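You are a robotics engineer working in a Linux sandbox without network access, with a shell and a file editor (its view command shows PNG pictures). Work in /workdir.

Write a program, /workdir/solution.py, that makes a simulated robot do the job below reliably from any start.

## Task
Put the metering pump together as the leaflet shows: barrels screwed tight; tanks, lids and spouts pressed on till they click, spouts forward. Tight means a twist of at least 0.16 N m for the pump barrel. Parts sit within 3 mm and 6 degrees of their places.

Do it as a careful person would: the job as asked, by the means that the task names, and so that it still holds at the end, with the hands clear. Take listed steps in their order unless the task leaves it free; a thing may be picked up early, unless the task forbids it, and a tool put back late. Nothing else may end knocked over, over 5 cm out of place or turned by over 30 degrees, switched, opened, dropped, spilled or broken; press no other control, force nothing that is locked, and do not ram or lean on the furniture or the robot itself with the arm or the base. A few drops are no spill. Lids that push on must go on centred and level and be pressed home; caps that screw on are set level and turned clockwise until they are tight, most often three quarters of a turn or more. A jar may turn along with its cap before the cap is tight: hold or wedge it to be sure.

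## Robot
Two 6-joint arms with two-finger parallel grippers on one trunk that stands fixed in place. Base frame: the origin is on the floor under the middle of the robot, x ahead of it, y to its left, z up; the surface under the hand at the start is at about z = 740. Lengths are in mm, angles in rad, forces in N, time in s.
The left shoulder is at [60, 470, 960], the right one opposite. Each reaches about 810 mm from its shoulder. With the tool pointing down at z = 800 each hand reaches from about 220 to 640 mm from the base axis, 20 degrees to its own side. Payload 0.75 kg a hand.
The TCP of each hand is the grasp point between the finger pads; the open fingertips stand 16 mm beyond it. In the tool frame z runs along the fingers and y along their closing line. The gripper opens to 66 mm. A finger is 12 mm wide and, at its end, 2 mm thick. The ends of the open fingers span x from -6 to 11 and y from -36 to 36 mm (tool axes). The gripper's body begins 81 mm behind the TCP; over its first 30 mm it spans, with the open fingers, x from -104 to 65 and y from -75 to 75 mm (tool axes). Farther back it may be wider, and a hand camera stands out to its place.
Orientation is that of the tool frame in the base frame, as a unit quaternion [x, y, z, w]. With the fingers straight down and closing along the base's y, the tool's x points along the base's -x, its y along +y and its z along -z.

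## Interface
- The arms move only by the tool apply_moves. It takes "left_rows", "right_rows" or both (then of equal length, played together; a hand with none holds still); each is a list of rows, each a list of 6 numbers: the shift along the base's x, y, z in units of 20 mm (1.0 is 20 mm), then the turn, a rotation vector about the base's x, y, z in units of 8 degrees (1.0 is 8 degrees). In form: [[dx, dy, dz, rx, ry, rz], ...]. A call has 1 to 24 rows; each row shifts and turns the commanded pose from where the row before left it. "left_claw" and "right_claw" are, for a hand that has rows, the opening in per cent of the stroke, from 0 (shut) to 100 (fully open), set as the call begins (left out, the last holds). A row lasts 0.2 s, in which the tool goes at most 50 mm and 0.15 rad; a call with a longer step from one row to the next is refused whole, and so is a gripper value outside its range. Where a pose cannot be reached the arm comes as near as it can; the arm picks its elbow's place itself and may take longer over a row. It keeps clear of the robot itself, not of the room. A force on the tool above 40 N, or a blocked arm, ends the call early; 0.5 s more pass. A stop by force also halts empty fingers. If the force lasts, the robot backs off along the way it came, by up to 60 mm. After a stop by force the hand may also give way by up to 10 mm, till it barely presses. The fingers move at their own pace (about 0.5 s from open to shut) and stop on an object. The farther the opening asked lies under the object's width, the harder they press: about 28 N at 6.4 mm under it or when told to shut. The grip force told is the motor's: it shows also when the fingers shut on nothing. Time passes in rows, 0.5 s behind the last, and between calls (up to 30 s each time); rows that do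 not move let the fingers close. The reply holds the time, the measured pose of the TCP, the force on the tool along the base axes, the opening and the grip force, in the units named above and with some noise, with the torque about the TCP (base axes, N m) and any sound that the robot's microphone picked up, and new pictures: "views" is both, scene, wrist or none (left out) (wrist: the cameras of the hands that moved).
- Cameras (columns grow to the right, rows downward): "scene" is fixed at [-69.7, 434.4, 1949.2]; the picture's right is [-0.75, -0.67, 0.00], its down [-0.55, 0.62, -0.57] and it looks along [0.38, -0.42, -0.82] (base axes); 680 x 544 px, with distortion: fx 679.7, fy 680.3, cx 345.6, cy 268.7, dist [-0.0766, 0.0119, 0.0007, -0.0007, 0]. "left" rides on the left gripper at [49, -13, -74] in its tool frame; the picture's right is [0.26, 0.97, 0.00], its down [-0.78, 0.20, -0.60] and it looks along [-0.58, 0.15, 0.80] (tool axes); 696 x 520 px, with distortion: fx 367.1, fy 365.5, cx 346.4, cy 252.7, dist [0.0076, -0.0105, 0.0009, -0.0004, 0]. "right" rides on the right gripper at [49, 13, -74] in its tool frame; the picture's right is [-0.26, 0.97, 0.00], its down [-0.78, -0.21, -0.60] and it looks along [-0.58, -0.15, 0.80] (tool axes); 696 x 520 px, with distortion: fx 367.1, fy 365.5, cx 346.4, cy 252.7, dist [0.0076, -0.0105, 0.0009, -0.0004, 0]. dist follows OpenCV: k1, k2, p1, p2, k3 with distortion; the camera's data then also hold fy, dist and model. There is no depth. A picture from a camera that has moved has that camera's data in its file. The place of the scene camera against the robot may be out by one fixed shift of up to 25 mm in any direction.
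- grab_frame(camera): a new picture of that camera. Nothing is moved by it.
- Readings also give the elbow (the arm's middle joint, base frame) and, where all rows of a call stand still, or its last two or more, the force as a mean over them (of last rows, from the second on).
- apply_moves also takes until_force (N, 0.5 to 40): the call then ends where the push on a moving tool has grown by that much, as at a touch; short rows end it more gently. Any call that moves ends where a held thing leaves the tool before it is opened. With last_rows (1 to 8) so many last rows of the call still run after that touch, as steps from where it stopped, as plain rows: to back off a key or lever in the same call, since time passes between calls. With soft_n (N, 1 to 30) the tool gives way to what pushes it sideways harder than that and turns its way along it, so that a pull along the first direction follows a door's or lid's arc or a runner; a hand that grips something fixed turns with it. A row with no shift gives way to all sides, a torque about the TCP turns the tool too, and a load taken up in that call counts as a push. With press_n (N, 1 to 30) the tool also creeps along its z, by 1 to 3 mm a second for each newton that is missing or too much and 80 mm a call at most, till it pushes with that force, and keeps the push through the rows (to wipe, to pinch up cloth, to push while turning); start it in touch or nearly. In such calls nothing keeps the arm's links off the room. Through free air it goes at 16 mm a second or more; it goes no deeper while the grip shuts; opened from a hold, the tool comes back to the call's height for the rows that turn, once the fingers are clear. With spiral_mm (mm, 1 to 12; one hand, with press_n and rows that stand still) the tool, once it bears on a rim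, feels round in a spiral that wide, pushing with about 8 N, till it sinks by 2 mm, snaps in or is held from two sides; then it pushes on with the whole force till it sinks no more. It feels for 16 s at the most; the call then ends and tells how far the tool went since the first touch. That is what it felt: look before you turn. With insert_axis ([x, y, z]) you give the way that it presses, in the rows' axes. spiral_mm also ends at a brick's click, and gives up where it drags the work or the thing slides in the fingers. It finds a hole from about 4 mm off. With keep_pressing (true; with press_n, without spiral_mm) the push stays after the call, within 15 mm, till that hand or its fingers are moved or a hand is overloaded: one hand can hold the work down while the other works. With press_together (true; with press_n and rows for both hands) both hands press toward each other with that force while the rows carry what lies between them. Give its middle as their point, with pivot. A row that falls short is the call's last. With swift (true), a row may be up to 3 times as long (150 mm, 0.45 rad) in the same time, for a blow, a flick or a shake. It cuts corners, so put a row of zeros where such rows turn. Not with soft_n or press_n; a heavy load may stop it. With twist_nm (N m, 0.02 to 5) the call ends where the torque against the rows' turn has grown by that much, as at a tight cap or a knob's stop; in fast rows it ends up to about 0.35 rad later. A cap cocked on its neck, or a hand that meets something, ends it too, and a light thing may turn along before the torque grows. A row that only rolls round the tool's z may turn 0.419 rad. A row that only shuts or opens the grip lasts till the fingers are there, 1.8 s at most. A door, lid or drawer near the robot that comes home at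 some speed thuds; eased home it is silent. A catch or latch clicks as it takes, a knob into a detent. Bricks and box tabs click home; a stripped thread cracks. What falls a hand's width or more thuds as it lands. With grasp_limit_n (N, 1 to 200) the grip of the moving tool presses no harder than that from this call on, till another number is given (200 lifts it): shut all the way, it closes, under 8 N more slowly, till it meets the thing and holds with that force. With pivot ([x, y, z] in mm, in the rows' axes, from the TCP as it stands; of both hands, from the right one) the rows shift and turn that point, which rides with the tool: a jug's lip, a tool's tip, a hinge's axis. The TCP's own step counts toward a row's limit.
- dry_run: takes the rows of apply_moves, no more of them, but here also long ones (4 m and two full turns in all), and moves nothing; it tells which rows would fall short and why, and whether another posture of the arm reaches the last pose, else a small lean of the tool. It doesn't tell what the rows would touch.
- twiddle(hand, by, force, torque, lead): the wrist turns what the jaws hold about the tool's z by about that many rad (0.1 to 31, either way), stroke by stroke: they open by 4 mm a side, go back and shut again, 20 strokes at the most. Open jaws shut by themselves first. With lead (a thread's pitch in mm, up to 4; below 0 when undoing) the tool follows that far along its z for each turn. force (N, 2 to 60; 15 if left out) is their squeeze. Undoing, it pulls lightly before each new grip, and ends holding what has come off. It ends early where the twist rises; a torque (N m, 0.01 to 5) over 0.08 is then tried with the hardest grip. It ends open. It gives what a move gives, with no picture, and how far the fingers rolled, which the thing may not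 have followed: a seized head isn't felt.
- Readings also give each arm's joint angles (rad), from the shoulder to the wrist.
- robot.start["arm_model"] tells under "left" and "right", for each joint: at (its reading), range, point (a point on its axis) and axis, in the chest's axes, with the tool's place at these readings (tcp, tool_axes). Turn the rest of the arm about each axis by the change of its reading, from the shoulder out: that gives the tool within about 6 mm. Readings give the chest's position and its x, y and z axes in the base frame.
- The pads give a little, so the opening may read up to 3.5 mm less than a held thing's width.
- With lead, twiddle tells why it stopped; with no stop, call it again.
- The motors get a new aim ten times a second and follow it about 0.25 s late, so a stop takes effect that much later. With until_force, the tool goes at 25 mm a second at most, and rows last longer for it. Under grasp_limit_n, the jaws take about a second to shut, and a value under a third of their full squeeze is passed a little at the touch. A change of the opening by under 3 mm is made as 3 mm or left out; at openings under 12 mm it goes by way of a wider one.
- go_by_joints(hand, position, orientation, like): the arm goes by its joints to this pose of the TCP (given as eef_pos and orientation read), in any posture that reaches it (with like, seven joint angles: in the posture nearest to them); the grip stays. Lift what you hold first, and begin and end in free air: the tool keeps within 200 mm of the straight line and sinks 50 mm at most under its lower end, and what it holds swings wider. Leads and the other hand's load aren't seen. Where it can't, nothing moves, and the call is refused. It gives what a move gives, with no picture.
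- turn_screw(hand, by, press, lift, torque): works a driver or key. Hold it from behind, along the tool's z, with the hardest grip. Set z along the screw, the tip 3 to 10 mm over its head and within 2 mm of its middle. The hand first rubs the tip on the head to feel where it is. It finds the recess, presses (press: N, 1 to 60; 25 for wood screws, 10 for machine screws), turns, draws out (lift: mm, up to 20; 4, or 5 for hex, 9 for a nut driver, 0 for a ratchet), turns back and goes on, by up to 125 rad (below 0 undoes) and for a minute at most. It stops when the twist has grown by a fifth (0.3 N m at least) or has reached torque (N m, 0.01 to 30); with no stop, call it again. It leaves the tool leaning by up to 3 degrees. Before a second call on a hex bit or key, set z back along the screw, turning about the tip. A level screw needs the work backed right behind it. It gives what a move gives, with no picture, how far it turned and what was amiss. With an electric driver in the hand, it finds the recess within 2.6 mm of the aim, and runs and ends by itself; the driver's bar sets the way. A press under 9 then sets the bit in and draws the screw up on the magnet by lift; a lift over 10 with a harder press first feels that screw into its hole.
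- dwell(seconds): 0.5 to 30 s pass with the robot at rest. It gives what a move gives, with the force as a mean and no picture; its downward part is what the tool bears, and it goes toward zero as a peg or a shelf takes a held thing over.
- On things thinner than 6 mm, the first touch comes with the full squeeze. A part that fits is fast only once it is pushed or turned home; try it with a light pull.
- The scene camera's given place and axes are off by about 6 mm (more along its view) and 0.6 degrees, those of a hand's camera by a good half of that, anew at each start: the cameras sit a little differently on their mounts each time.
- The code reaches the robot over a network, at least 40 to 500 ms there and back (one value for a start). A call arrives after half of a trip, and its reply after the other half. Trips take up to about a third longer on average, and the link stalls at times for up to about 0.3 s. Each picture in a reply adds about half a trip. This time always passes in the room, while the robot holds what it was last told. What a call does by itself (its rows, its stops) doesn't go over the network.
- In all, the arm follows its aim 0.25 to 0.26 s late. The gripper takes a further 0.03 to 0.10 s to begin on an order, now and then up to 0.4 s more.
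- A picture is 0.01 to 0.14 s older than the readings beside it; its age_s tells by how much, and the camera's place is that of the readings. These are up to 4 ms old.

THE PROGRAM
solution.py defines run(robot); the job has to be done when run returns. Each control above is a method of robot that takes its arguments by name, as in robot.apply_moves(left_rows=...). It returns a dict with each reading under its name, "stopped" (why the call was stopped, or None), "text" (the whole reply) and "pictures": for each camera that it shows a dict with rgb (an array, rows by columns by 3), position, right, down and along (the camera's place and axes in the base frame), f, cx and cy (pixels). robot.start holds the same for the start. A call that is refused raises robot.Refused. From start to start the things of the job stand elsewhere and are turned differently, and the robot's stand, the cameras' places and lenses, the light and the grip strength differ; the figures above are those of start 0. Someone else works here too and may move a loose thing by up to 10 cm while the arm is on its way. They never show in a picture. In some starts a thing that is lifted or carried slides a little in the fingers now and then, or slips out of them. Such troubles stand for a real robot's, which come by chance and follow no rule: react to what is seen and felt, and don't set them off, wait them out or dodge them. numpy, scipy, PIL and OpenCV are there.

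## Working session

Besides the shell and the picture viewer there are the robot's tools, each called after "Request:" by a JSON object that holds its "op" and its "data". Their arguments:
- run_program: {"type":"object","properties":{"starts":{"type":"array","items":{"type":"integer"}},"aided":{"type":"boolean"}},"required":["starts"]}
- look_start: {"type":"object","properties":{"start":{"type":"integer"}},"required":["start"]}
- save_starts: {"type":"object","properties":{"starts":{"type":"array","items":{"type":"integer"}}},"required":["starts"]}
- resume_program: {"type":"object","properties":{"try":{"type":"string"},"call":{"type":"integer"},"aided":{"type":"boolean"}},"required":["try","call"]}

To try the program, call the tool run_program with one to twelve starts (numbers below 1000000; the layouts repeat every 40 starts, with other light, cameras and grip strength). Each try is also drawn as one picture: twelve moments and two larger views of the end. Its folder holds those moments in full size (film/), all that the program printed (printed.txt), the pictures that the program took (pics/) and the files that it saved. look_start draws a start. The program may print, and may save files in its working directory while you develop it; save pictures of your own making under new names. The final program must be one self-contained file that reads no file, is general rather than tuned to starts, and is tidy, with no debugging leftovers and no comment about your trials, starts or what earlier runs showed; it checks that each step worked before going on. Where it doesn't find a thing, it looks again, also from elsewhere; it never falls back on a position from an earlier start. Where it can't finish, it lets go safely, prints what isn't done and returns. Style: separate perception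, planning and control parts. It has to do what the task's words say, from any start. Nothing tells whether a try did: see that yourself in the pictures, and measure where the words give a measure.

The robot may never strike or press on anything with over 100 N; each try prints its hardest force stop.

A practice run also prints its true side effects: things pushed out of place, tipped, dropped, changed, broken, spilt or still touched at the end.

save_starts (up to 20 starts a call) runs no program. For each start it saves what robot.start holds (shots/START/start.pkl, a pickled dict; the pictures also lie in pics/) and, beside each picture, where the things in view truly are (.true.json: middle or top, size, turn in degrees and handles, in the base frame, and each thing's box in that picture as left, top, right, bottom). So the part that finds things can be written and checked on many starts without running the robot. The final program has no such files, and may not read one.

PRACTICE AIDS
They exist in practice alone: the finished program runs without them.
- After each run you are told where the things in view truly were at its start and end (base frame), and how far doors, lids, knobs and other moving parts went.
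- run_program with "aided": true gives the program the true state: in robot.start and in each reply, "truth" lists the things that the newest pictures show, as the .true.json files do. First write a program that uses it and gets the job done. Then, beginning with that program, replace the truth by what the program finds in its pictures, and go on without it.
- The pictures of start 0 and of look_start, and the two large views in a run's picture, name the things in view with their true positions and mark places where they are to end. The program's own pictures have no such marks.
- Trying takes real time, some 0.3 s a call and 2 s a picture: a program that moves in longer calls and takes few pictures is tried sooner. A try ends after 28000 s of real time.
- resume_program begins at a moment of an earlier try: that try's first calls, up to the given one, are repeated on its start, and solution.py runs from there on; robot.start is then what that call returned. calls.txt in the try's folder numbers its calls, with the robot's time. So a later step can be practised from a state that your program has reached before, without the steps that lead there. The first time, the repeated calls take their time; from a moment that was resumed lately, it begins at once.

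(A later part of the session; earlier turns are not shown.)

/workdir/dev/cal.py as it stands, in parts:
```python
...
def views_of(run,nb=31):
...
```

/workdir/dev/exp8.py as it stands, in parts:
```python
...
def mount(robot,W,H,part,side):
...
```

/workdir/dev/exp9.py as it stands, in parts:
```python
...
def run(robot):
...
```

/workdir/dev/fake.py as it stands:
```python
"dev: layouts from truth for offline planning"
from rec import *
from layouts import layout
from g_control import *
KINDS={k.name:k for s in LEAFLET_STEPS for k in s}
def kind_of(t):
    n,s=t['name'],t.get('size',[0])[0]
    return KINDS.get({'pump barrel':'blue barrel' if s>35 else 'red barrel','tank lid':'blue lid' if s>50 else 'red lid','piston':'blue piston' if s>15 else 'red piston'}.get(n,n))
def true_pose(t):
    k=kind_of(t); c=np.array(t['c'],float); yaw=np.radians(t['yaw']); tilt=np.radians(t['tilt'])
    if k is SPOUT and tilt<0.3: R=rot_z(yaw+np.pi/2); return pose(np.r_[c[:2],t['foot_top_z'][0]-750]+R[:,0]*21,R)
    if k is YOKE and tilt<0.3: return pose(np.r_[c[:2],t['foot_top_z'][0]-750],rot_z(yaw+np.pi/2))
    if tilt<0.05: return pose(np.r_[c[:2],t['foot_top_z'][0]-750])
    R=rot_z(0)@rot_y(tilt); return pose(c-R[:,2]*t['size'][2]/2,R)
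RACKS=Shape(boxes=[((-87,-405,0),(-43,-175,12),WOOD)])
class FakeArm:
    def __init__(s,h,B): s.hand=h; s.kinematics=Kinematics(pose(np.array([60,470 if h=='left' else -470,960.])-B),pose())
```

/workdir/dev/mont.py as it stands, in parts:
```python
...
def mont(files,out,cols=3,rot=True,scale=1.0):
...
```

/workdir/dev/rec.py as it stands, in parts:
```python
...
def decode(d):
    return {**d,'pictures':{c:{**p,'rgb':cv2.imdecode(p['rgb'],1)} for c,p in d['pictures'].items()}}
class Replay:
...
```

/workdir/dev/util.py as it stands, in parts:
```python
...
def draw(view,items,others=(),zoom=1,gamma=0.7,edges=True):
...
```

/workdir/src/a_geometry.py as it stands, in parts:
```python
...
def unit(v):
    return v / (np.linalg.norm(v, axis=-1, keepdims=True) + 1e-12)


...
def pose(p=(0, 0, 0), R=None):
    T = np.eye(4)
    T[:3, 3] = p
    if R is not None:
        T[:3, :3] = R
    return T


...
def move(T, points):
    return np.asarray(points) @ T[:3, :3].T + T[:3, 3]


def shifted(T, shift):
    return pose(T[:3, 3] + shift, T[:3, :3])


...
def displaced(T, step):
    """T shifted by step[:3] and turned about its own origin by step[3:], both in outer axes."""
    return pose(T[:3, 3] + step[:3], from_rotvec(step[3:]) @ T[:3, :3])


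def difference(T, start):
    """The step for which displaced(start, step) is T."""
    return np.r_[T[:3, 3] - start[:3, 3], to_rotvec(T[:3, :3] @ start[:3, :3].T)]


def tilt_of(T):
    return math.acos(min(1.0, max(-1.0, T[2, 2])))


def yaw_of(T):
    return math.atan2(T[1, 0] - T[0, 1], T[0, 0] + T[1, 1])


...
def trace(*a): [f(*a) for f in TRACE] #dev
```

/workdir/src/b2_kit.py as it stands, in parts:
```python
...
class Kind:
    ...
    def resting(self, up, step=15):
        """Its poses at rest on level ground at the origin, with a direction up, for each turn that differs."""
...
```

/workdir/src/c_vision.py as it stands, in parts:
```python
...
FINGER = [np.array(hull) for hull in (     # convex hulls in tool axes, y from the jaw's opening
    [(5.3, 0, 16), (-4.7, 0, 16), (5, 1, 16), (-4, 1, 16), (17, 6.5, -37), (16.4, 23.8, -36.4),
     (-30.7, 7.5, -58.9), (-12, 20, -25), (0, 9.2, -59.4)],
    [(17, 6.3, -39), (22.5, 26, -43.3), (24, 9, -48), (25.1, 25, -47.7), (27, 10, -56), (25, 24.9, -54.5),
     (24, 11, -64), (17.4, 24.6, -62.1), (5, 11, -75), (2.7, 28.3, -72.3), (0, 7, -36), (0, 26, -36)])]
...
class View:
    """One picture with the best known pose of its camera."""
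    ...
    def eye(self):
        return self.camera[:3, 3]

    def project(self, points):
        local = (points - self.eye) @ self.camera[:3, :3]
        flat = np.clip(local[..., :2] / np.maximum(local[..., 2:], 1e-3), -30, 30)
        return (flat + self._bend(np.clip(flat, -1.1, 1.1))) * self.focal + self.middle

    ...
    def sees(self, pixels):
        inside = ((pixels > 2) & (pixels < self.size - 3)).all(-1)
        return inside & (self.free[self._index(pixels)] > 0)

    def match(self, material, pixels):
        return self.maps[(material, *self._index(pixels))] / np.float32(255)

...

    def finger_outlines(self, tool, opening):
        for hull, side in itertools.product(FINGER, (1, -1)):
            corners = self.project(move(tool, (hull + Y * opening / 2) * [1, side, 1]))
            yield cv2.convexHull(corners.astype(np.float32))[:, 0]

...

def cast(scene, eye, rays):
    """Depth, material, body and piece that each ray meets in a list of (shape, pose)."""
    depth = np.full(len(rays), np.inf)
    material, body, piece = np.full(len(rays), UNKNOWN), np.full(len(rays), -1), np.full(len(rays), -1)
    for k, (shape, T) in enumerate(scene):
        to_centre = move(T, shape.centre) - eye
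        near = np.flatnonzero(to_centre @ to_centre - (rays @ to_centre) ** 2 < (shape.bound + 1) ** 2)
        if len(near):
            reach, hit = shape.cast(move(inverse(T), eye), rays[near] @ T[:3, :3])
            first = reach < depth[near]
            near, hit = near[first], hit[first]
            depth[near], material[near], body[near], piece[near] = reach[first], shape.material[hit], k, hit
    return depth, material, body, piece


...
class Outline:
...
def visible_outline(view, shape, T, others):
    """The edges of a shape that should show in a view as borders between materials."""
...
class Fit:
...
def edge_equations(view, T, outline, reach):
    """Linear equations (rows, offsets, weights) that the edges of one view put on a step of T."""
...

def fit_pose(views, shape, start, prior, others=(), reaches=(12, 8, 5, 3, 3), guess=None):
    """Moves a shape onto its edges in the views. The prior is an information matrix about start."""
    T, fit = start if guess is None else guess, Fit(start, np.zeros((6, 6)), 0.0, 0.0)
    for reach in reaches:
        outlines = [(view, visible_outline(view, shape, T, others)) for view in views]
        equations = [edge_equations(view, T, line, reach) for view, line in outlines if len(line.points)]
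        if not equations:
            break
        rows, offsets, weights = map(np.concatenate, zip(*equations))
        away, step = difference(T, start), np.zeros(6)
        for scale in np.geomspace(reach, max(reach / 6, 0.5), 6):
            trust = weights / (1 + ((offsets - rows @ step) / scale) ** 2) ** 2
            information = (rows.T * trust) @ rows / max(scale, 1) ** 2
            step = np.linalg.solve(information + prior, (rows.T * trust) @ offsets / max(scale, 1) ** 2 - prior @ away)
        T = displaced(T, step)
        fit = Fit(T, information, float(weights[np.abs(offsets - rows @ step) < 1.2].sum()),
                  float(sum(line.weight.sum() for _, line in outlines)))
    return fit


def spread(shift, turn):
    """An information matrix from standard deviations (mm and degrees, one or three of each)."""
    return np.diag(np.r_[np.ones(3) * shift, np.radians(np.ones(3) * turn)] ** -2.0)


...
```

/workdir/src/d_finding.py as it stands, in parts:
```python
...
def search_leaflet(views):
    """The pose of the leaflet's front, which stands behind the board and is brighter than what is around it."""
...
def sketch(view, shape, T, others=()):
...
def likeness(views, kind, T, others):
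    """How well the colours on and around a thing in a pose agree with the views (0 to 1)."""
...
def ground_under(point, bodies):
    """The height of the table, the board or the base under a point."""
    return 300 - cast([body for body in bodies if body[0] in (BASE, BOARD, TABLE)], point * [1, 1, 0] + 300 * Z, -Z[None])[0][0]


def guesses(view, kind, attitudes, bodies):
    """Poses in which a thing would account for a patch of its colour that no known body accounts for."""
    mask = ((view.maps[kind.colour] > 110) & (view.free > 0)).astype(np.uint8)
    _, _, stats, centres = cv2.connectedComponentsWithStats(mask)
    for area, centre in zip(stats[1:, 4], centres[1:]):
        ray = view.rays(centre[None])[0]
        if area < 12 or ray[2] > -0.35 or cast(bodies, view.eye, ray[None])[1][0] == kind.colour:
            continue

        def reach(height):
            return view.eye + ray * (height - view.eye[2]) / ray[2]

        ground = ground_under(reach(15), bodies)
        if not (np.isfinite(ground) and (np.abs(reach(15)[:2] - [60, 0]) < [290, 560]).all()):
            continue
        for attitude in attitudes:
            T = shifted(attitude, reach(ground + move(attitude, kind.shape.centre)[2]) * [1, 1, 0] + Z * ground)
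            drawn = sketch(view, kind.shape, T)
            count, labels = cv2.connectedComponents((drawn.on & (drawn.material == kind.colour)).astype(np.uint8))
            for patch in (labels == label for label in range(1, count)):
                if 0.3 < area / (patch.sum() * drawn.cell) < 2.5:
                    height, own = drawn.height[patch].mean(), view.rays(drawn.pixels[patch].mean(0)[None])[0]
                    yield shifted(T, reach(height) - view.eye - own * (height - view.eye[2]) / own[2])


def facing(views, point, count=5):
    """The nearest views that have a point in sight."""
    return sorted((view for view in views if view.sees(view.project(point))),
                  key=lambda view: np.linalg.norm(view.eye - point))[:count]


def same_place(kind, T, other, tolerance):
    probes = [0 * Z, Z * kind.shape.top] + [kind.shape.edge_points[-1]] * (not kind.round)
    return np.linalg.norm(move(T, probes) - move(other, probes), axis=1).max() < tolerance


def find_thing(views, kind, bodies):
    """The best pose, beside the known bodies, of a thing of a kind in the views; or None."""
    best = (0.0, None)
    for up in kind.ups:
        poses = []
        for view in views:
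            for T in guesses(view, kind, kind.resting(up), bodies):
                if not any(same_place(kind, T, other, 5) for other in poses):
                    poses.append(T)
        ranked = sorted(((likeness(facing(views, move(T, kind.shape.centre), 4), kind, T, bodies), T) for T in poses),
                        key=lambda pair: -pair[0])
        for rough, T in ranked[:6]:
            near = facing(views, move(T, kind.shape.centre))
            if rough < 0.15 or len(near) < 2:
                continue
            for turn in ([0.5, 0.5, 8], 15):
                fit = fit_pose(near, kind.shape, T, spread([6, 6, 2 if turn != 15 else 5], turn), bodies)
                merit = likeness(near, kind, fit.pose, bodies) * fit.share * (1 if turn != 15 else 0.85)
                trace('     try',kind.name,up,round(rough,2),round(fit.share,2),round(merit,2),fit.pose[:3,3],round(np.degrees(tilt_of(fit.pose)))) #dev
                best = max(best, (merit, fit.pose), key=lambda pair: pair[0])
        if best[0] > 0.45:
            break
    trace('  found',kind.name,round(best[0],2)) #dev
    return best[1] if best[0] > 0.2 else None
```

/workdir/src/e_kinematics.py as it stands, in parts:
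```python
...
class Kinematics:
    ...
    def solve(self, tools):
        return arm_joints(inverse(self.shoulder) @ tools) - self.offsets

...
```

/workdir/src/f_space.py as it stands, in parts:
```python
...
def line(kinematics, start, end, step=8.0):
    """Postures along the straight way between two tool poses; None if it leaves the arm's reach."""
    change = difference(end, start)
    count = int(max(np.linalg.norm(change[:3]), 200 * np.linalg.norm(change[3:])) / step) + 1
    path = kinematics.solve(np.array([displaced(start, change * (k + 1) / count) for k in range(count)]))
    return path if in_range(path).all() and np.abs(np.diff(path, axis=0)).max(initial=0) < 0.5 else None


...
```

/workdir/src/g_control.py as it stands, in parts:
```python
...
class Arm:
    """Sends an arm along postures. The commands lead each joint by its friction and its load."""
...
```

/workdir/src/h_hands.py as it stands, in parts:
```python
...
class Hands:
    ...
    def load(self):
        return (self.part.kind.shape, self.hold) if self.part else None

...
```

```bash
kill -- -$(cat /tmp/bash_jobs.1000/3bdfdd8e734e/pid); cd /workdir/dev; rm /tmp/v[4568].pkl; cat > /tmp/a.py <<'E'
import sys; sys.path.insert(0,'/workdir/dev')
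from views1 import *
import cProfile,pstats
views,T=pickle.load(open('/tmp/s4.pkl','rb'))
t0=time.time(); f=search_leaflet(views); print('leaflet',round(f.share,2),f.pose[:3,3],round(np.degrees(yaw_of(f.pose))),[(t['c'],t['yaw']+90) for t in T if 'leaflet' in t['name']],round(time.time()-t0,1))
bodies=[(BASE,pose()),(BOARD,pose()),(TABLE,pose()),(LEAFLET,f.pose)]
for kind in (LEAFLET_STEPS[2][0],LEAFLET_STEPS[2][1],SPOUT,STRAINER,PEG):
    t0=time.time(); print(kind.name,[len(list(guesses(v,kind,kind.resting(Z)[:1],bodies))) for v in views],time.time()-t0,flush=True)
TRACE.append(print)
cProfile.run('find_thing(views,LEAFLET_STEPS[2][0],bodies)','/tmp/prof'); pstats.Stats('/tmp/prof').sort_stats('cumtime').print_stats(14)
v=views[8]; ims=[cv2.cvtColor(v.maps[m]*v.free,cv2.COLOR_GRAY2BGR) for m in (BLUE,RED,BRASS,WOOD,BLACK)]+[v.rgb[:,:,::-1].astype(np.uint8)]
v=views[20]; ims+=[cv2.cvtColor(v.maps[m]*v.free,cv2.COLOR_GRAY2BGR) for m in (BLUE,RED,BRASS,WOOD,BLACK)]+[v.rgb[:,:,::-1].astype(np.uint8)]
mont(ims,'/tmp/m.png',4,True,0.6)
E
timeout 400 python -u /tmp/a.py 2>&1 | cut -c1-160
```

```text
leaflet 0.58 [277.61  12.24  -4.88] -1 [(array([374.,  10., 123.]), -2.0)] 4.8
resin tank [3, 1, 3, 2, 5, 0, 2, 2, 1, 10, 0, 1, 1, 7, 5, 4, 4, 5, 4, 0, 2, 1, 0, 0] 0.13407611846923828
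hardener tank [5, 4, 3, 5, 3, 4, 3, 0, 0, 2, 3, 0, 5, 4, 2, 3, 0, 3, 6, 6, 5, 4, 3, 1] 0.19427251815795898
spout [3, 0, 3, 4, 4, 0, 8, 4, 5, 9, 4, 1, 6, 3, 6, 2, 3, 4, 4, 2, 5, 6, 5, 1] 0.4938514232635498
strainer [3, 0, 0, 0, 0, 0, 0, 0, 0, 0, 0, 0, 0, 8, 0, 0, 0, 0, 8, 6, 5, 8, 5, 5] 0.06749391555786133
peg [4, 4, 5, 2, 5, 2, 5, 4, 1, 0, 0, 0, 6, 4, 2, 3, 3, 1, 4, 1, 1, 4, 1, 1] 0.25814366340637207
     try resin tank [0. 0. 1.] 0.6 0.89 0.68 [-35.   172.94   0.32] 0
     try resin tank [0. 0. 1.] 0.6 0.89 0.58 [-35.   172.94   0.32] 0
     try resin tank [0. 0. 1.] 0.58 0.08 0.04 [59.91 45.01 29.6 ] 0
     try resin tank [0. 0. 1.] 0.58 0.08 0.03 [58.45 44.92 28.74] 3
     try resin tank [0. 0. 1.] 0.55 0.09 0.04 [59.95 50.89 31.39] 0
     try resin tank [0. 0. 1.] 0.55 0.09 0.04 [60.73 50.54 33.54] 4
     try resin tank [0. 0. 1.] 0.55 0.89 0.68 [-35.   172.94   0.32] 0
     try resin tank [0. 0. 1.] 0.55 0.89 0.58 [-35.   172.94   0.32] 0
     try resin tank [0. 0. 1.] 0.52 0.08 0.04 [49.66 45.31 40.76] 0
     try resin tank [0. 0. 1.] 0.52 0.09 0.04 [50.17 46.58 40.41] 2
     try resin tank [0. 0. 1.] 0.44 0.13 0.06 [287.84 186.75 -10.19] 0
     try resin tank [0. 0. 1.] 0.44 0.15 0.06 [289.32 188.14 -13.83] 8
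  found resin tank 0.68
Thu Dec 24 08:41:38 2026    /tmp/prof

         639803 function calls (639684 primitive calls) in 1.583 seconds

   Ordered by: cumulative time
   List reduced from 248 to 14 due to restriction <14>

   ncalls  tottime  percall  cumtime  percall filename:lineno(function)
        1    0.000    0.000    1.583    1.583 {built-in method builtins.exec}
        1    0.000    0.000    1.583    1.583 <string>:1(<module>)
        1    0.001    0.001    1.583    1.583 /workdir/src/d_finding.py:126(find_thing)
       12    0.020    0.002    0.983    0.082 /workdir/src/c_vision.py:207(fit_pose)
      965    0.095    0.000    0.643    0.001 /workdir/src/c_vision.py:110(cast)
      300    0.033    0.000    0.556    0.002 /workdir/src/c_vision.py:135(visible_outline)
     3205    0.224    0.000    0.476    0.000 /workdir/src/b_shapes.py:76(cast)
      300    0.010    0.000    0.383    0.001 /workdir/src/c_vision.py:198(edge_equations)
      366    0.012    0.000    0.339    0.001 /workdir/src/d_finding.py:56(sketch)
       59    0.009    0.000    0.330    0.006 /workdir/src/d_finding.py:69(likeness)
1926/1879    0.002    0.000    0.299    0.000 {built-in method builtins.sorted}
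      300    0.055    0.000    0.295    0.001 /workdir/src/c_vision.py:155(find_edges)
       48    0.000    0.000    0.290    0.006 /workdir/src/d_finding.py:135(<genexpr>)
    29350    0.274    0.000    0.274    0.000 {method 'reduce' of 'numpy.ufunc' objects}
```

View /tmp/m.png

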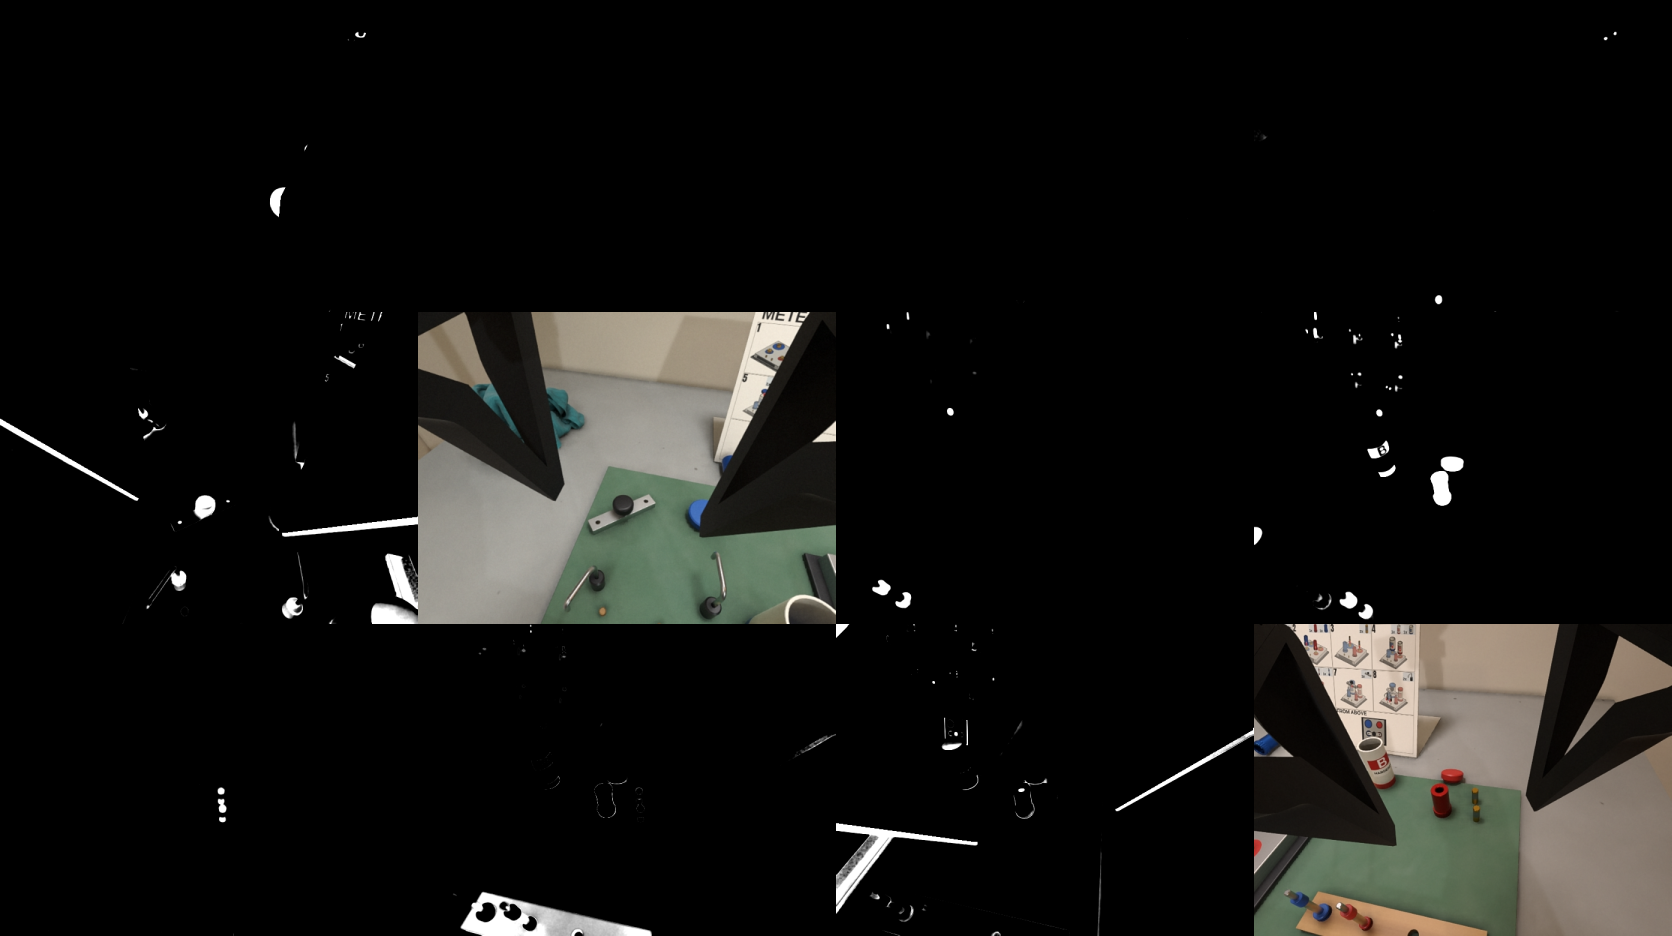

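```bash
cd /workdir/src; python - <<'E'
s=open('d_finding.py').read()
a=s.index('def guesses(')
s=s[:a]+'''def facing(views, point, count=5):
    """The nearest views that have a point in sight."""
    return sorted((view for view in views if view.sees(view.project(point))),
                  key=lambda view: np.linalg.norm(view.eye - point))[:count]


def point_at(view, pixel, height):
    ray = view.rays(pixel[None])[0]
    return view.eye + np.multiply.outer((height - view.eye[2]) / ray[2], ray)


def strange_patches(views, colour, bodies):
    """Patches of a colour that no known body accounts for and that other views show too: (view, middle, area)."""
    patches, places = [], []
    for view in views:
        _, labels, stats, middles = cv2.connectedComponentsWithStats((view.maps[colour] > 110) * view.free)
        for label in np.flatnonzero(stats[1:, 4] >= 12) + 1:
            pixels = np.argwhere(labels == label)[::stats[label, 4] // 12, ::-1]
            rays = view.rays(pixels)
            if rays[:, 2].max() > -0.35 or (cast(bodies, view.eye, rays)[1] == colour).mean() > 0.5:
                continue
            inmost = pixels[np.linalg.norm(pixels - middles[label], axis=1).argmin()]
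            points = point_at(view, inmost, np.arange(TABLE_TOP, 100, 3))
            seen, same = np.zeros((2, len(points)))
            for other in views:
                at = other.project(points)
                seen, same = seen + other.sees(at), same + other.sees(at) * other.match(colour, at)
            support = (same - 1) / np.maximum(seen - 1, 1) * (np.abs(points[:, :2] - [60, 0]) < [290, 560]).all(1)
            if support.max() > 0.3:
                patches.append((view, middles[label], stats[label, 4]))
                places.append(points[support.argmax()])
    order = sorted(range(len(patches)), key=lambda k: -patches[k][2])
    return [patches[k] for rank, k in enumerate(order)
            if sum(np.linalg.norm(places[k] - places[j]) < 15 for j in order[:rank]) < 4]


def guesses(view, middle, area, kind, attitudes, bodies):
    """Poses in which a thing would account for a patch of its colour."""
    ground = max(ground_under(point_at(view, middle, 15), bodies), TABLE_TOP)
    for attitude in attitudes:
        centre = move(attitude, kind.shape.centre)
        T = shifted(attitude, point_at(view, middle, ground + centre[2]) - centre)
        if not (drawn := sketch(view, kind.shape, T)):
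            continue
        count, labels = cv2.connectedComponents((drawn.on & (drawn.material == kind.colour)).astype(np.uint8))
        for patch in (labels == label for label in range(1, count)):
            if 0.3 < area / (patch.sum() * drawn.cell) < 2.5:
                height = drawn.height[patch].mean()
                yield shifted(T, point_at(view, middle, height) - point_at(view, drawn.pixels[patch].mean(0), height))


def find_thing(views, kind, bodies):
    """The best pose, beside the known bodies, of a thing of a kind in the views; or None."""
    patches, best = strange_patches(views, kind.colour, bodies), (0.0, None)
    for up in kind.ups:
        attitudes = kind.resting(up)
        poses = {tuple(np.rint(T[:3] / [0.1, 0.1, 0.1, 5]).flat): T
                 for patch in patches for T in guesses(*patch, kind, attitudes, bodies)}
        ranked = sorted(((likeness(facing(views, move(T, kind.shape.centre), 3), kind, T, bodies), T)
                         for T in poses.values()), key=lambda pair: -pair[0])
        trace('   ranked',len(patches),len(ranked)) #dev
        for rough, T in ranked[:8]:
            near = facing(views, move(T, kind.shape.centre))
            if rough < 0.15 or len(near) < 2:
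                continue
            for prior, trust in ((spread([6, 6, 2], [0.5, 0.5, 8]), 1), (spread(6, 15), 0.85)):
                fit = fit_pose(near, kind.shape, T, prior, bodies)
                merit = trust * fit.share * likeness(near, kind, fit.pose, bodies)
                trace('     try',kind.name,up,round(rough,2),round(fit.share,2),round(merit,2),fit.pose[:3,3],round(np.degrees(tilt_of(fit.pose)))) #dev
                best = max(best, (merit, fit.pose), key=lambda pair: pair[0])
        if best[0] > 0.45:
            break
    trace('  found',kind.name,round(best[0],2)) #dev
    return best[1] if best[0] > 0.2 else None


def finger_shift(views, openings):
    """How far the fingers are from where the views have them, in tool axes."""
    shift = np.zeros(3)
    for reach in (16, 8, 4, 3):
        rows, offsets, weights = [], [], []
        for view, opening in zip(views, openings):
            pass
    return shift
'''
s=s[:s.index('def finger_shift')].rstrip()+'\n'
open('d_finding.py','w').write(s)
E
cd ../dev; timeout 500 python -u t_find.py 4; sed -n 1,61p fingfit.py
```

```text
===== 4 24
leaflet 0.58 [418.63   8.58] -1 [(array([374.,  10., 123.]), -2.0)] 3.5
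resin tank 0.68 [-35.05 172.93  47.47] err [-0.05 -0.07  0.47] tilt 0 0 1.8s
hardener tank 0.68 [ 180.38 -163.45   46.74] err [ 0.38 -0.45 -0.26] tilt 0 0 2.3s
blue lid 0.7 [121.88 245.92   9.14] err [-0.12 -0.08  0.14] tilt 0 0 1.6s
red lid 0.48 [ 213.9  -299.86   -2.33] err [-0.1  -0.86 -8.33] tilt 0 27 1.9s
blue barrel 0.86 [250.5  191.81   6.83] err [-0.5  -0.19 -0.17] tilt 90 92 4.4s
red barrel 0.85 [ 128.15 -302.66   27.5 ] err [ 0.15 -0.66 -1.5 ] tilt 0 0 1.2s
rack 0.56 [ -65.76 -290.21    5.96] 4.1s
blue piston 0.43 [ -65.02 -199.46   45.86] err [-0.02  0.54  0.86] tilt 0 0 11.5s
red piston 0.54 [ -65.03 -259.62   44.42] err [-0.03  0.38 -0.58] tilt 0 0 2.7s
yoke 0.6 [ 93.56 380.71  17.57] err [-0.44 -0.29 -2.43] tilt 1 0 yaw 0 31.2s
spout 0.37 [ 28.3  -65.05   2.9 ] err [  23.3  -310.05  -32.1 ] tilt 104 0 yaw 170 28.9s
spout 0.11 NONE 29.6
strainer 0.2 [ 158.8  -356.65   15.09] err [-0.2  -0.65 -1.91] tilt 180 0 3.7s
strainer 0.17 NONE 3.2
peg 0.63 [-51.55 369.4    5.79] 1.3s
peg 0.15 NONE 1.1
peg 0.15 NONE 1.1
import sys; sys.path.insert(0,'dev')
from kin0 import *
import cv2
from scipy.optimize import least_squares
from mont import mont
log=pickle.load(open('runs/007_start3/log.pkl','rb'))
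NOM={}
for h in SH:
    acc=[]
    for k in range(40):
        st=pickle.load(open(f'shots/{k}/start.pkl','rb')); pic=st['pictures'][h]
        pm,Rm=np.array(st[h+'_eef_pos']),Rot.from_quat(st[h+'_orientation']).as_matrix()
        acc.append(np.c_[Rm.T@(pic['position']-pm),Rm.T@np.array([pic['right'],pic['down'],pic['along']]).T])
    m=np.mean(acc,0); NOM[h]=(m[:,0],Rot.from_matrix(m[:,1:]).as_matrix()); print(h,m[:,0],np.std(acc,0)[:,0],Rot.from_matrix(m[:,1:]).as_rotvec().round(4).tolist())
F=np.array([367.1,365.5]);C=np.array([346.4,252.7])
def proj(P,h,off):
    c,R=NOM[h]; Q=(P-c-off[:3])@(expR(off[3:])@R); return Q[:,:2]/np.maximum(Q[:,2:],1)*F+C
data=[]
K=np.array([[F[0],0,C[0]],[0,F[1],C[1]],[0,0,1]]);D=np.array([0.0076,-0.0105,0.0009,-0.0004,0])
for r in log:
    if r['tag']!='w': continue
    for h in SH:
        im=cv2.imread('runs/007_start3/'+r['pics'][h]['file']); g=cv2.GaussianBlur(im.max(2),(0,0),0.7)
        m=((g<100)&(cv2.GaussianBlur(im.max(2)-im.min(2),(0,0),1)<18)).astype(np.uint8); n,l,st,_=cv2.connectedComponentsWithStats(cv2.morphologyEx(m,cv2.MORPH_OPEN,np.ones((3,3))))
        m=np.isin(l,[i for i in range(1,n) if st[i,4]>15000]).astype(np.uint8)
        n,l,st,_=cv2.connectedComponentsWithStats(1-m); bg=l==1+np.argmax(st[1:,4])
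        e=bg&(cv2.dilate((~bg).astype(np.uint8),np.array([[0,1,0],[1,1,1],[0,1,0]],np.uint8))>0)
        v,u=np.nonzero(e); uv=np.c_[u,v][::4].astype(float)
        data.append((h,r[h+'_gripper_width'],cv2.undistortPoints(uv[:,None],K,D,P=K)[:,0],im))

V0=np.array([(5,0,16),(-4,0,16),(5,1,16),(-4,1,16),(17,7,-36),(17,20,-25),(-20,10,-60),(-12,20,-25),(0,10,-60),
  (17,7,-36),(17,26,-36),(24,9,-48),(24,28,-48),(27,10,-56),(27,29,-56),(24,11,-64),(24,30,-64),(5,11,-75),(5,30,-75),(0,7,-36),(0,26,-36)],float)
N=V0.size
def hulls(x):
    V=x.reshape(-1,3); return [V[:9],V[9:]]
def polys(x,h,w,off):
    out=[]
    for H in hulls(x):
        for s in (1,-1):
            P=proj((H+[0,w/2,0])*[1,s,1],h,off); out.append(P[cv2.convexHull(P.astype(np.float32),returnPoints=False).ravel()])
    return out
def sd(P,uv):
    e=np.roll(P,-1,0)-P; n=np.c_[e[:,1],-e[:,0]]/(np.linalg.norm(e,axis=1)[:,None]+1e-9)
    return (uv@n.T-(P*n).sum(1)).max(1)
def res(x):
    out=[]
    for h,w,uv,_ in data:
        off=x[N:N+6] if h=='left' else x[N+6:]
        out.append(np.min([sd(P,uv) for P in polys(x[:N],h,w,off)],0)-0.5)
    return np.r_[np.concatenate(out),(x[:N]-x0[:N])*0.3,(x[[2,5,8,11]]-16)*10,(x[0]+x[3]-1)*10,x[N:]*np.tile([.2,.2,.2,300,300,300],2)]
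x0=np.r_[V0.ravel(),-7.5,1.8,4.5,0,0,0,0,-2.9,-1,0,0,0]
x=x0
for fs in (5,1):
    s=least_squares(res,x,loss='soft_l1',f_scale=fs,x_scale=np.r_[np.ones(N),np.tile([1,1,1,.01,.01,.01],2)],max_nfev=60); x=s.x; print(np.median(np.abs(s.fun)),np.percentile(np.abs(s.fun),90),x[N:]*np.tile([1,1,1,57,57,57],2))
ims=[]
for h,w,uv,im in [data[i] for i in (0,4,8,1,7,11)]:
    im=(255*(im/255.)**.6).astype(np.uint8)
    for P in polys(x[:N],h,w,x[N:N+6] if h=='left' else x[N+6:]): cv2.polylines(im,[np.clip(P,-3000,3000).astype(np.int32)],True,(0,0,255),1)
    ims.append(im)
mont(ims,'/tmp/m.png',3,True,0.9)
print([H.round(1).tolist() for H in hulls(x[:N])])
```

```bash
cd /workdir/src; python - <<'E'
s=open('c_vision.py').read()
a=s.index('    def finger_outlines('); b=s.index('def cast(scene')
s=s[:a]+'''    def finger_rims(self, tool, opening):
        """For each piece of the fingers, the corners on its outline: in tool axes and in the picture."""
        for hull, side in itertools.product(FINGER, (1, -1)):
            corners = (hull + Y * opening / 2) * [1, side, 1]
            pixels = self.project(move(tool, corners))
            rim = cv2.convexHull(pixels.astype(np.float32), returnPoints=False)[:, 0]
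            yield corners[rim], pixels[rim]

    def hide_fingers(self, tool, opening, margin=3):
        self.free[:] = 1
        for _, pixels in self.finger_rims(tool, opening):
            cv2.fillConvexPoly(self.free, np.rint(pixels).astype(np.int32), 0)
        self.free = cv2.erode(self.free, np.ones((2 * margin + 1, 2 * margin + 1), np.uint8))


'''+s[b:]
s+='''

def finger_shift(view, tool, opening):
    """How far the open fingers are from where the tool's pose has them, in tool axes."""
    shift = np.zeros(3)
    for reach in (30, 16, 8, 4, 3):
        T, points, normals = tool @ pose(shift), [], []
        for corners, pixels in view.finger_rims(T, opening):
            points += [np.linspace(a, b, 24)[2:-2] for a, b in zip(corners, np.roll(corners, -1, 0))]
            normals.append(np.repeat(unit((np.roll(pixels, -1, 0) - pixels)[:, ::-1] * [1, -1]), 20, 0))
        points, normals = np.vstack(points), np.vstack(normals)
        pixels = view.project(move(T, points))
        view.hide_fingers(T, opening, 0)
        keep = view.sees(pixels + 3 * normals)
        view.free[:] = 1
        same = np.ones(keep.sum(), int)
        outline = Outline(points[keep], pixels[keep], normals[keep], BLACK * same, UNKNOWN * same, 0.3 * same)
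        rows, offsets, weights = edge_equations(view, T, outline, reach)
        shift += robust_step(rows[:, :3] @ T[:3, :3], offsets, weights, np.eye(3) / 16, shift, reach)[0]
    return shift
'''
a=s.index('def fit_pose('); b=s.index('def spread(')
s=s[:a]+'''def robust_step(rows, offsets, weights, prior, away, reach):
    """Solves edge equations, with little heed to outliers, for a step and its information matrix."""
    step = np.zeros(len(prior))
    for scale in np.geomspace(reach, max(reach / 6, 0.5), 6):
        trust = weights / (1 + ((offsets - rows @ step) / scale) ** 2) ** 2 / max(scale, 1) ** 2
        information = (rows.T * trust) @ rows
        step = np.linalg.solve(information + prior, (rows.T * trust) @ offsets - prior @ away)
    return step, information


def fit_pose(views, shape, start, prior, others=(), reaches=(12, 8, 5, 3, 3), guess=None):
    """Moves a shape onto its edges in the views. The prior is an information matrix about start."""
    T, fit = start if guess is None else guess, Fit(start, np.zeros((6, 6)), 0.0, 0.0)
    for reach in reaches:
        outlines = [(view, visible_outline(view, shape, T, others)) for view in views]
        equations = [edge_equations(view, T, line, reach) for view, line in outlines if len(line.points)]
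        if not equations:
            break
        rows, offsets, weights = map(np.concatenate, zip(*equations))
        step, information = robust_step(rows, offsets, weights, prior, difference(T, start), reach)
        T = displaced(T, step)
        fit = Fit(T, information, float(weights[np.abs(offsets - rows @ step) < 1.2].sum()),
                  float(sum(line.weight.sum() for _, line in outlines)))
    return fit


'''+s[b:]
open('c_vision.py','w').write(s)
E
cd ../dev; cat > t_fing.py <<'E'
from fake import *
from util import draw,mont
ims=[]
for run in ('010_start4','010_start13','010_start10','012_start20','010_start8'):
    C=load(f'/workdir/runs/{run}/calls.pkl'); R=Replay(run)
    for h in ('left','right'):
        a=Arm(R,h); out=[]
        for n,k,d in C:
            if h in d['pictures'] and len(out)<7 and d[h+'_gripper_width']>60:
                v=View(decode(d)['pictures'][h],a.kinematics.mount,a.lighting); s=finger_shift(v,pose(),d[h+'_gripper_width']); out.append(s)
                if len(out)==1: v.hide_fingers(pose(s),d[h+'_gripper_width'],0); ims.append(draw(v,[]))
        print(run,h,out[0],'others',np.median(out[1:],0),np.std(out[1:],0))
mont(ims[:8],'/tmp/m.png',4,True,0.65)
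E
python t_fing.py
```

```text
010_start4 left [ 3.25 -0.31  1.28] others [ 3.36 -0.31  1.29] [0.05 0.01 0.02]
010_start4 right [1.29 0.25 4.11] others [1.35 0.25 4.12] [0.07 0.04 0.09]
010_start13 left [ 4.49 -0.1   1.98] others [ 4.52 -0.11  2.  ] [0.02 0.02 0.03]
010_start13 right [ 6.53  1.92 -3.08] others [ 6.52  1.88 -3.02] [0. 0. 0.]
010_start10 left [ 6.46  0.74 -1.06] others [ 6.48  0.75 -1.16] [0.09 0.01 0.02]
010_start10 right [ 6.81  1.61 -1.67] others [ 6.83  1.62 -1.68] [0. 0. 0.]
012_start20 left [ 3.81 -0.8   1.83] others [ 3.84 -0.77  1.86] [0.02 0.01 0.03]
012_start20 right [ 7.   -0.36 -6.35] others [ 7.09 -0.32 -6.42] [0.04 0.03 0.05]
010_start8 left [ 2.89 -2.52  2.35] others [ 2.95 -2.51  2.37] [0.04 0.01 0.01]
010_start8 right [ 2.98 -0.05  3.8 ] others nan nan
numpy/_core/fromnumeric.py:3860: RuntimeWarning: Mean of empty slice.
  return _methods._mean(a, axis=axis, dtype=dtype,
numpy/_core/_methods.py:144: RuntimeWarning: invalid value encountered in scalar divide
  ret = ret.dtype.type(ret / rcount)
numpy/_core/_methods.py:222: RuntimeWarning: Degrees of freedom <= 0 for slice
  ret = _var(a, axis=axis, dtype=dtype, out=out, ddof=ddof,
numpy/_core/_methods.py:180: RuntimeWarning: invalid value encountered in divide
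  arrmean = um.true_divide(arrmean, div, out=arrmean,
numpy/_core/_methods.py:214: RuntimeWarning: invalid value encountered in scalar divide
  ret = ret.dtype.type(ret / rcount)
```

View /tmp/m.png

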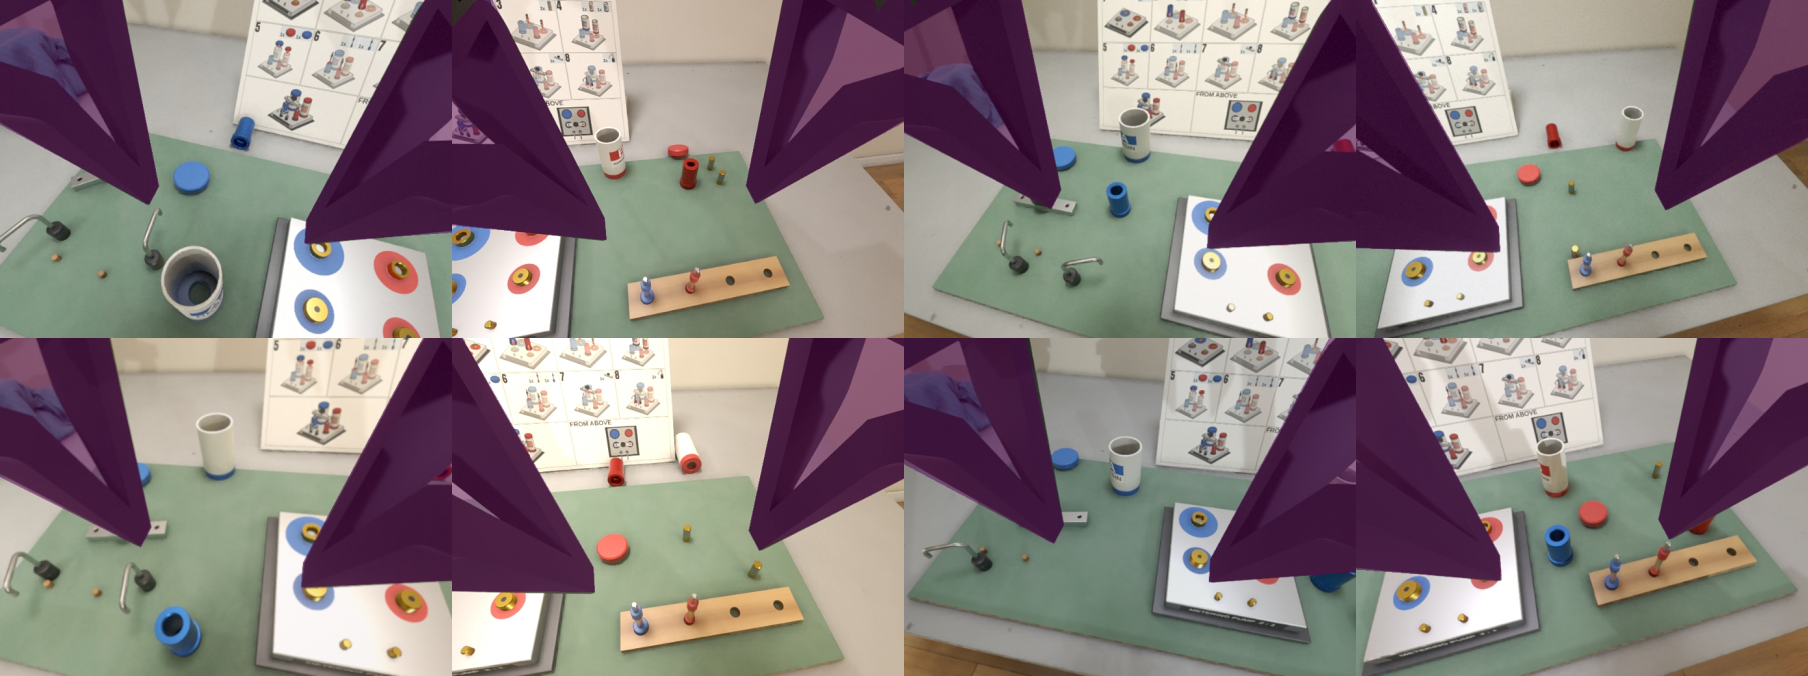

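```bash
cd /workdir/dev; cat > /tmp/a.py <<'E'
import sys; sys.path.insert(0,'/workdir/dev')
from cal import *
class S: pass
for h in('left','right'):
    out=[]
    for k in range(40):
        R=S(); R.start=pickle.load(open(f'/workdir/shots/{k}/start.pkl','rb')); a=Arm(R,h)
        v=View(R.start['pictures'][h],a.kinematics.mount,a.lighting); s=finger_shift(v,pose(),R.start[h+'_gripper_width']); out.append(np.r_[s,a.kinematics.mount[:3,3]])
    print(h,np.mean(out,0),np.std(out,0),np.abs(out).max(0))
for run in ('012_start20','012_start15','012_start27'):
    get=views_of(run); R=Replay(run)
    for n,h in((7,'left'),(29,'right')):
        v=get(n); a=Arm(R,h); v0=View(R.start['pictures'][h],a.kinematics.mount,a.lighting); v1=View(R.start['pictures'][h],v.kin.mount,a.lighting)
        print(run,h,'given',finger_shift(v0,pose(),66),'calibrated',finger_shift(v1,pose(),66),v.kin.errors[12:]*[1,1,1,57,57,57])
E
python /tmp/a.py
```

```text
left [  3.04  -0.74   1.6   48.51 -12.87 -73.29] [2.67 1.98 2.96 0.39 0.3  0.46] [ 7.32  4.73 11.38 49.15 13.43 73.71]
right [  3.47  -0.06   0.31  48.4   12.84 -73.74] [3.06 2.55 3.09 0.75 0.73 0.12] [ 8.71  6.69  6.59 49.88 14.29 74.  ]
012_start20 left given [ 3.75 -0.78  1.97] calibrated [ 3.17 -1.    0.64] [-0.19  0.26 -1.45  0.28 -0.14  0.02]
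012_start20 right given [ 6.94 -0.38 -6.23] calibrated [ 2.43 -0.26 -1.33] [-4.25 -0.23  5.01 -0.2  -0.23 -0.  ]
012_start15 left given [ 0.64 -0.28  6.88] calibrated [ 3.17 -0.02  1.97] [ 2.56 -0.04 -4.96 -0.15  0.03  0.01]
012_start15 right given [2.56 1.32 0.17] calibrated [ 2.67  0.57 -0.23] [ 0.47 -0.76 -0.21 -0.02 -0.28  0.02]Traceback (most recent call last):
  File "/tmp/a.py", line 11, in <module>
    get=views_of(run); R=Replay(run)
  File "/workdir/dev/cal.py", line 13, in views_of
    v=get(n); s,T=search_base(v,30,np.zeros(2),90,np.radians(np.arange(-12,13,3))); f=fit_pose([v],BASE,T,spread(30,8),[(BOARD,T)],(25,16,10,6,4,3,3))
  File "/workdir/dev/cal.py", line 9, in get
    d=decode(C[n][2]); h=[c for c in d['pictures'] if c!='scene'][0]; a=arms[h]; a._read(d)
                         ~~~~~~~~~~~~~~~~~~~~~~~~~~~~~~~~~~~~~~~~^^^
IndexError: list index out of range
```

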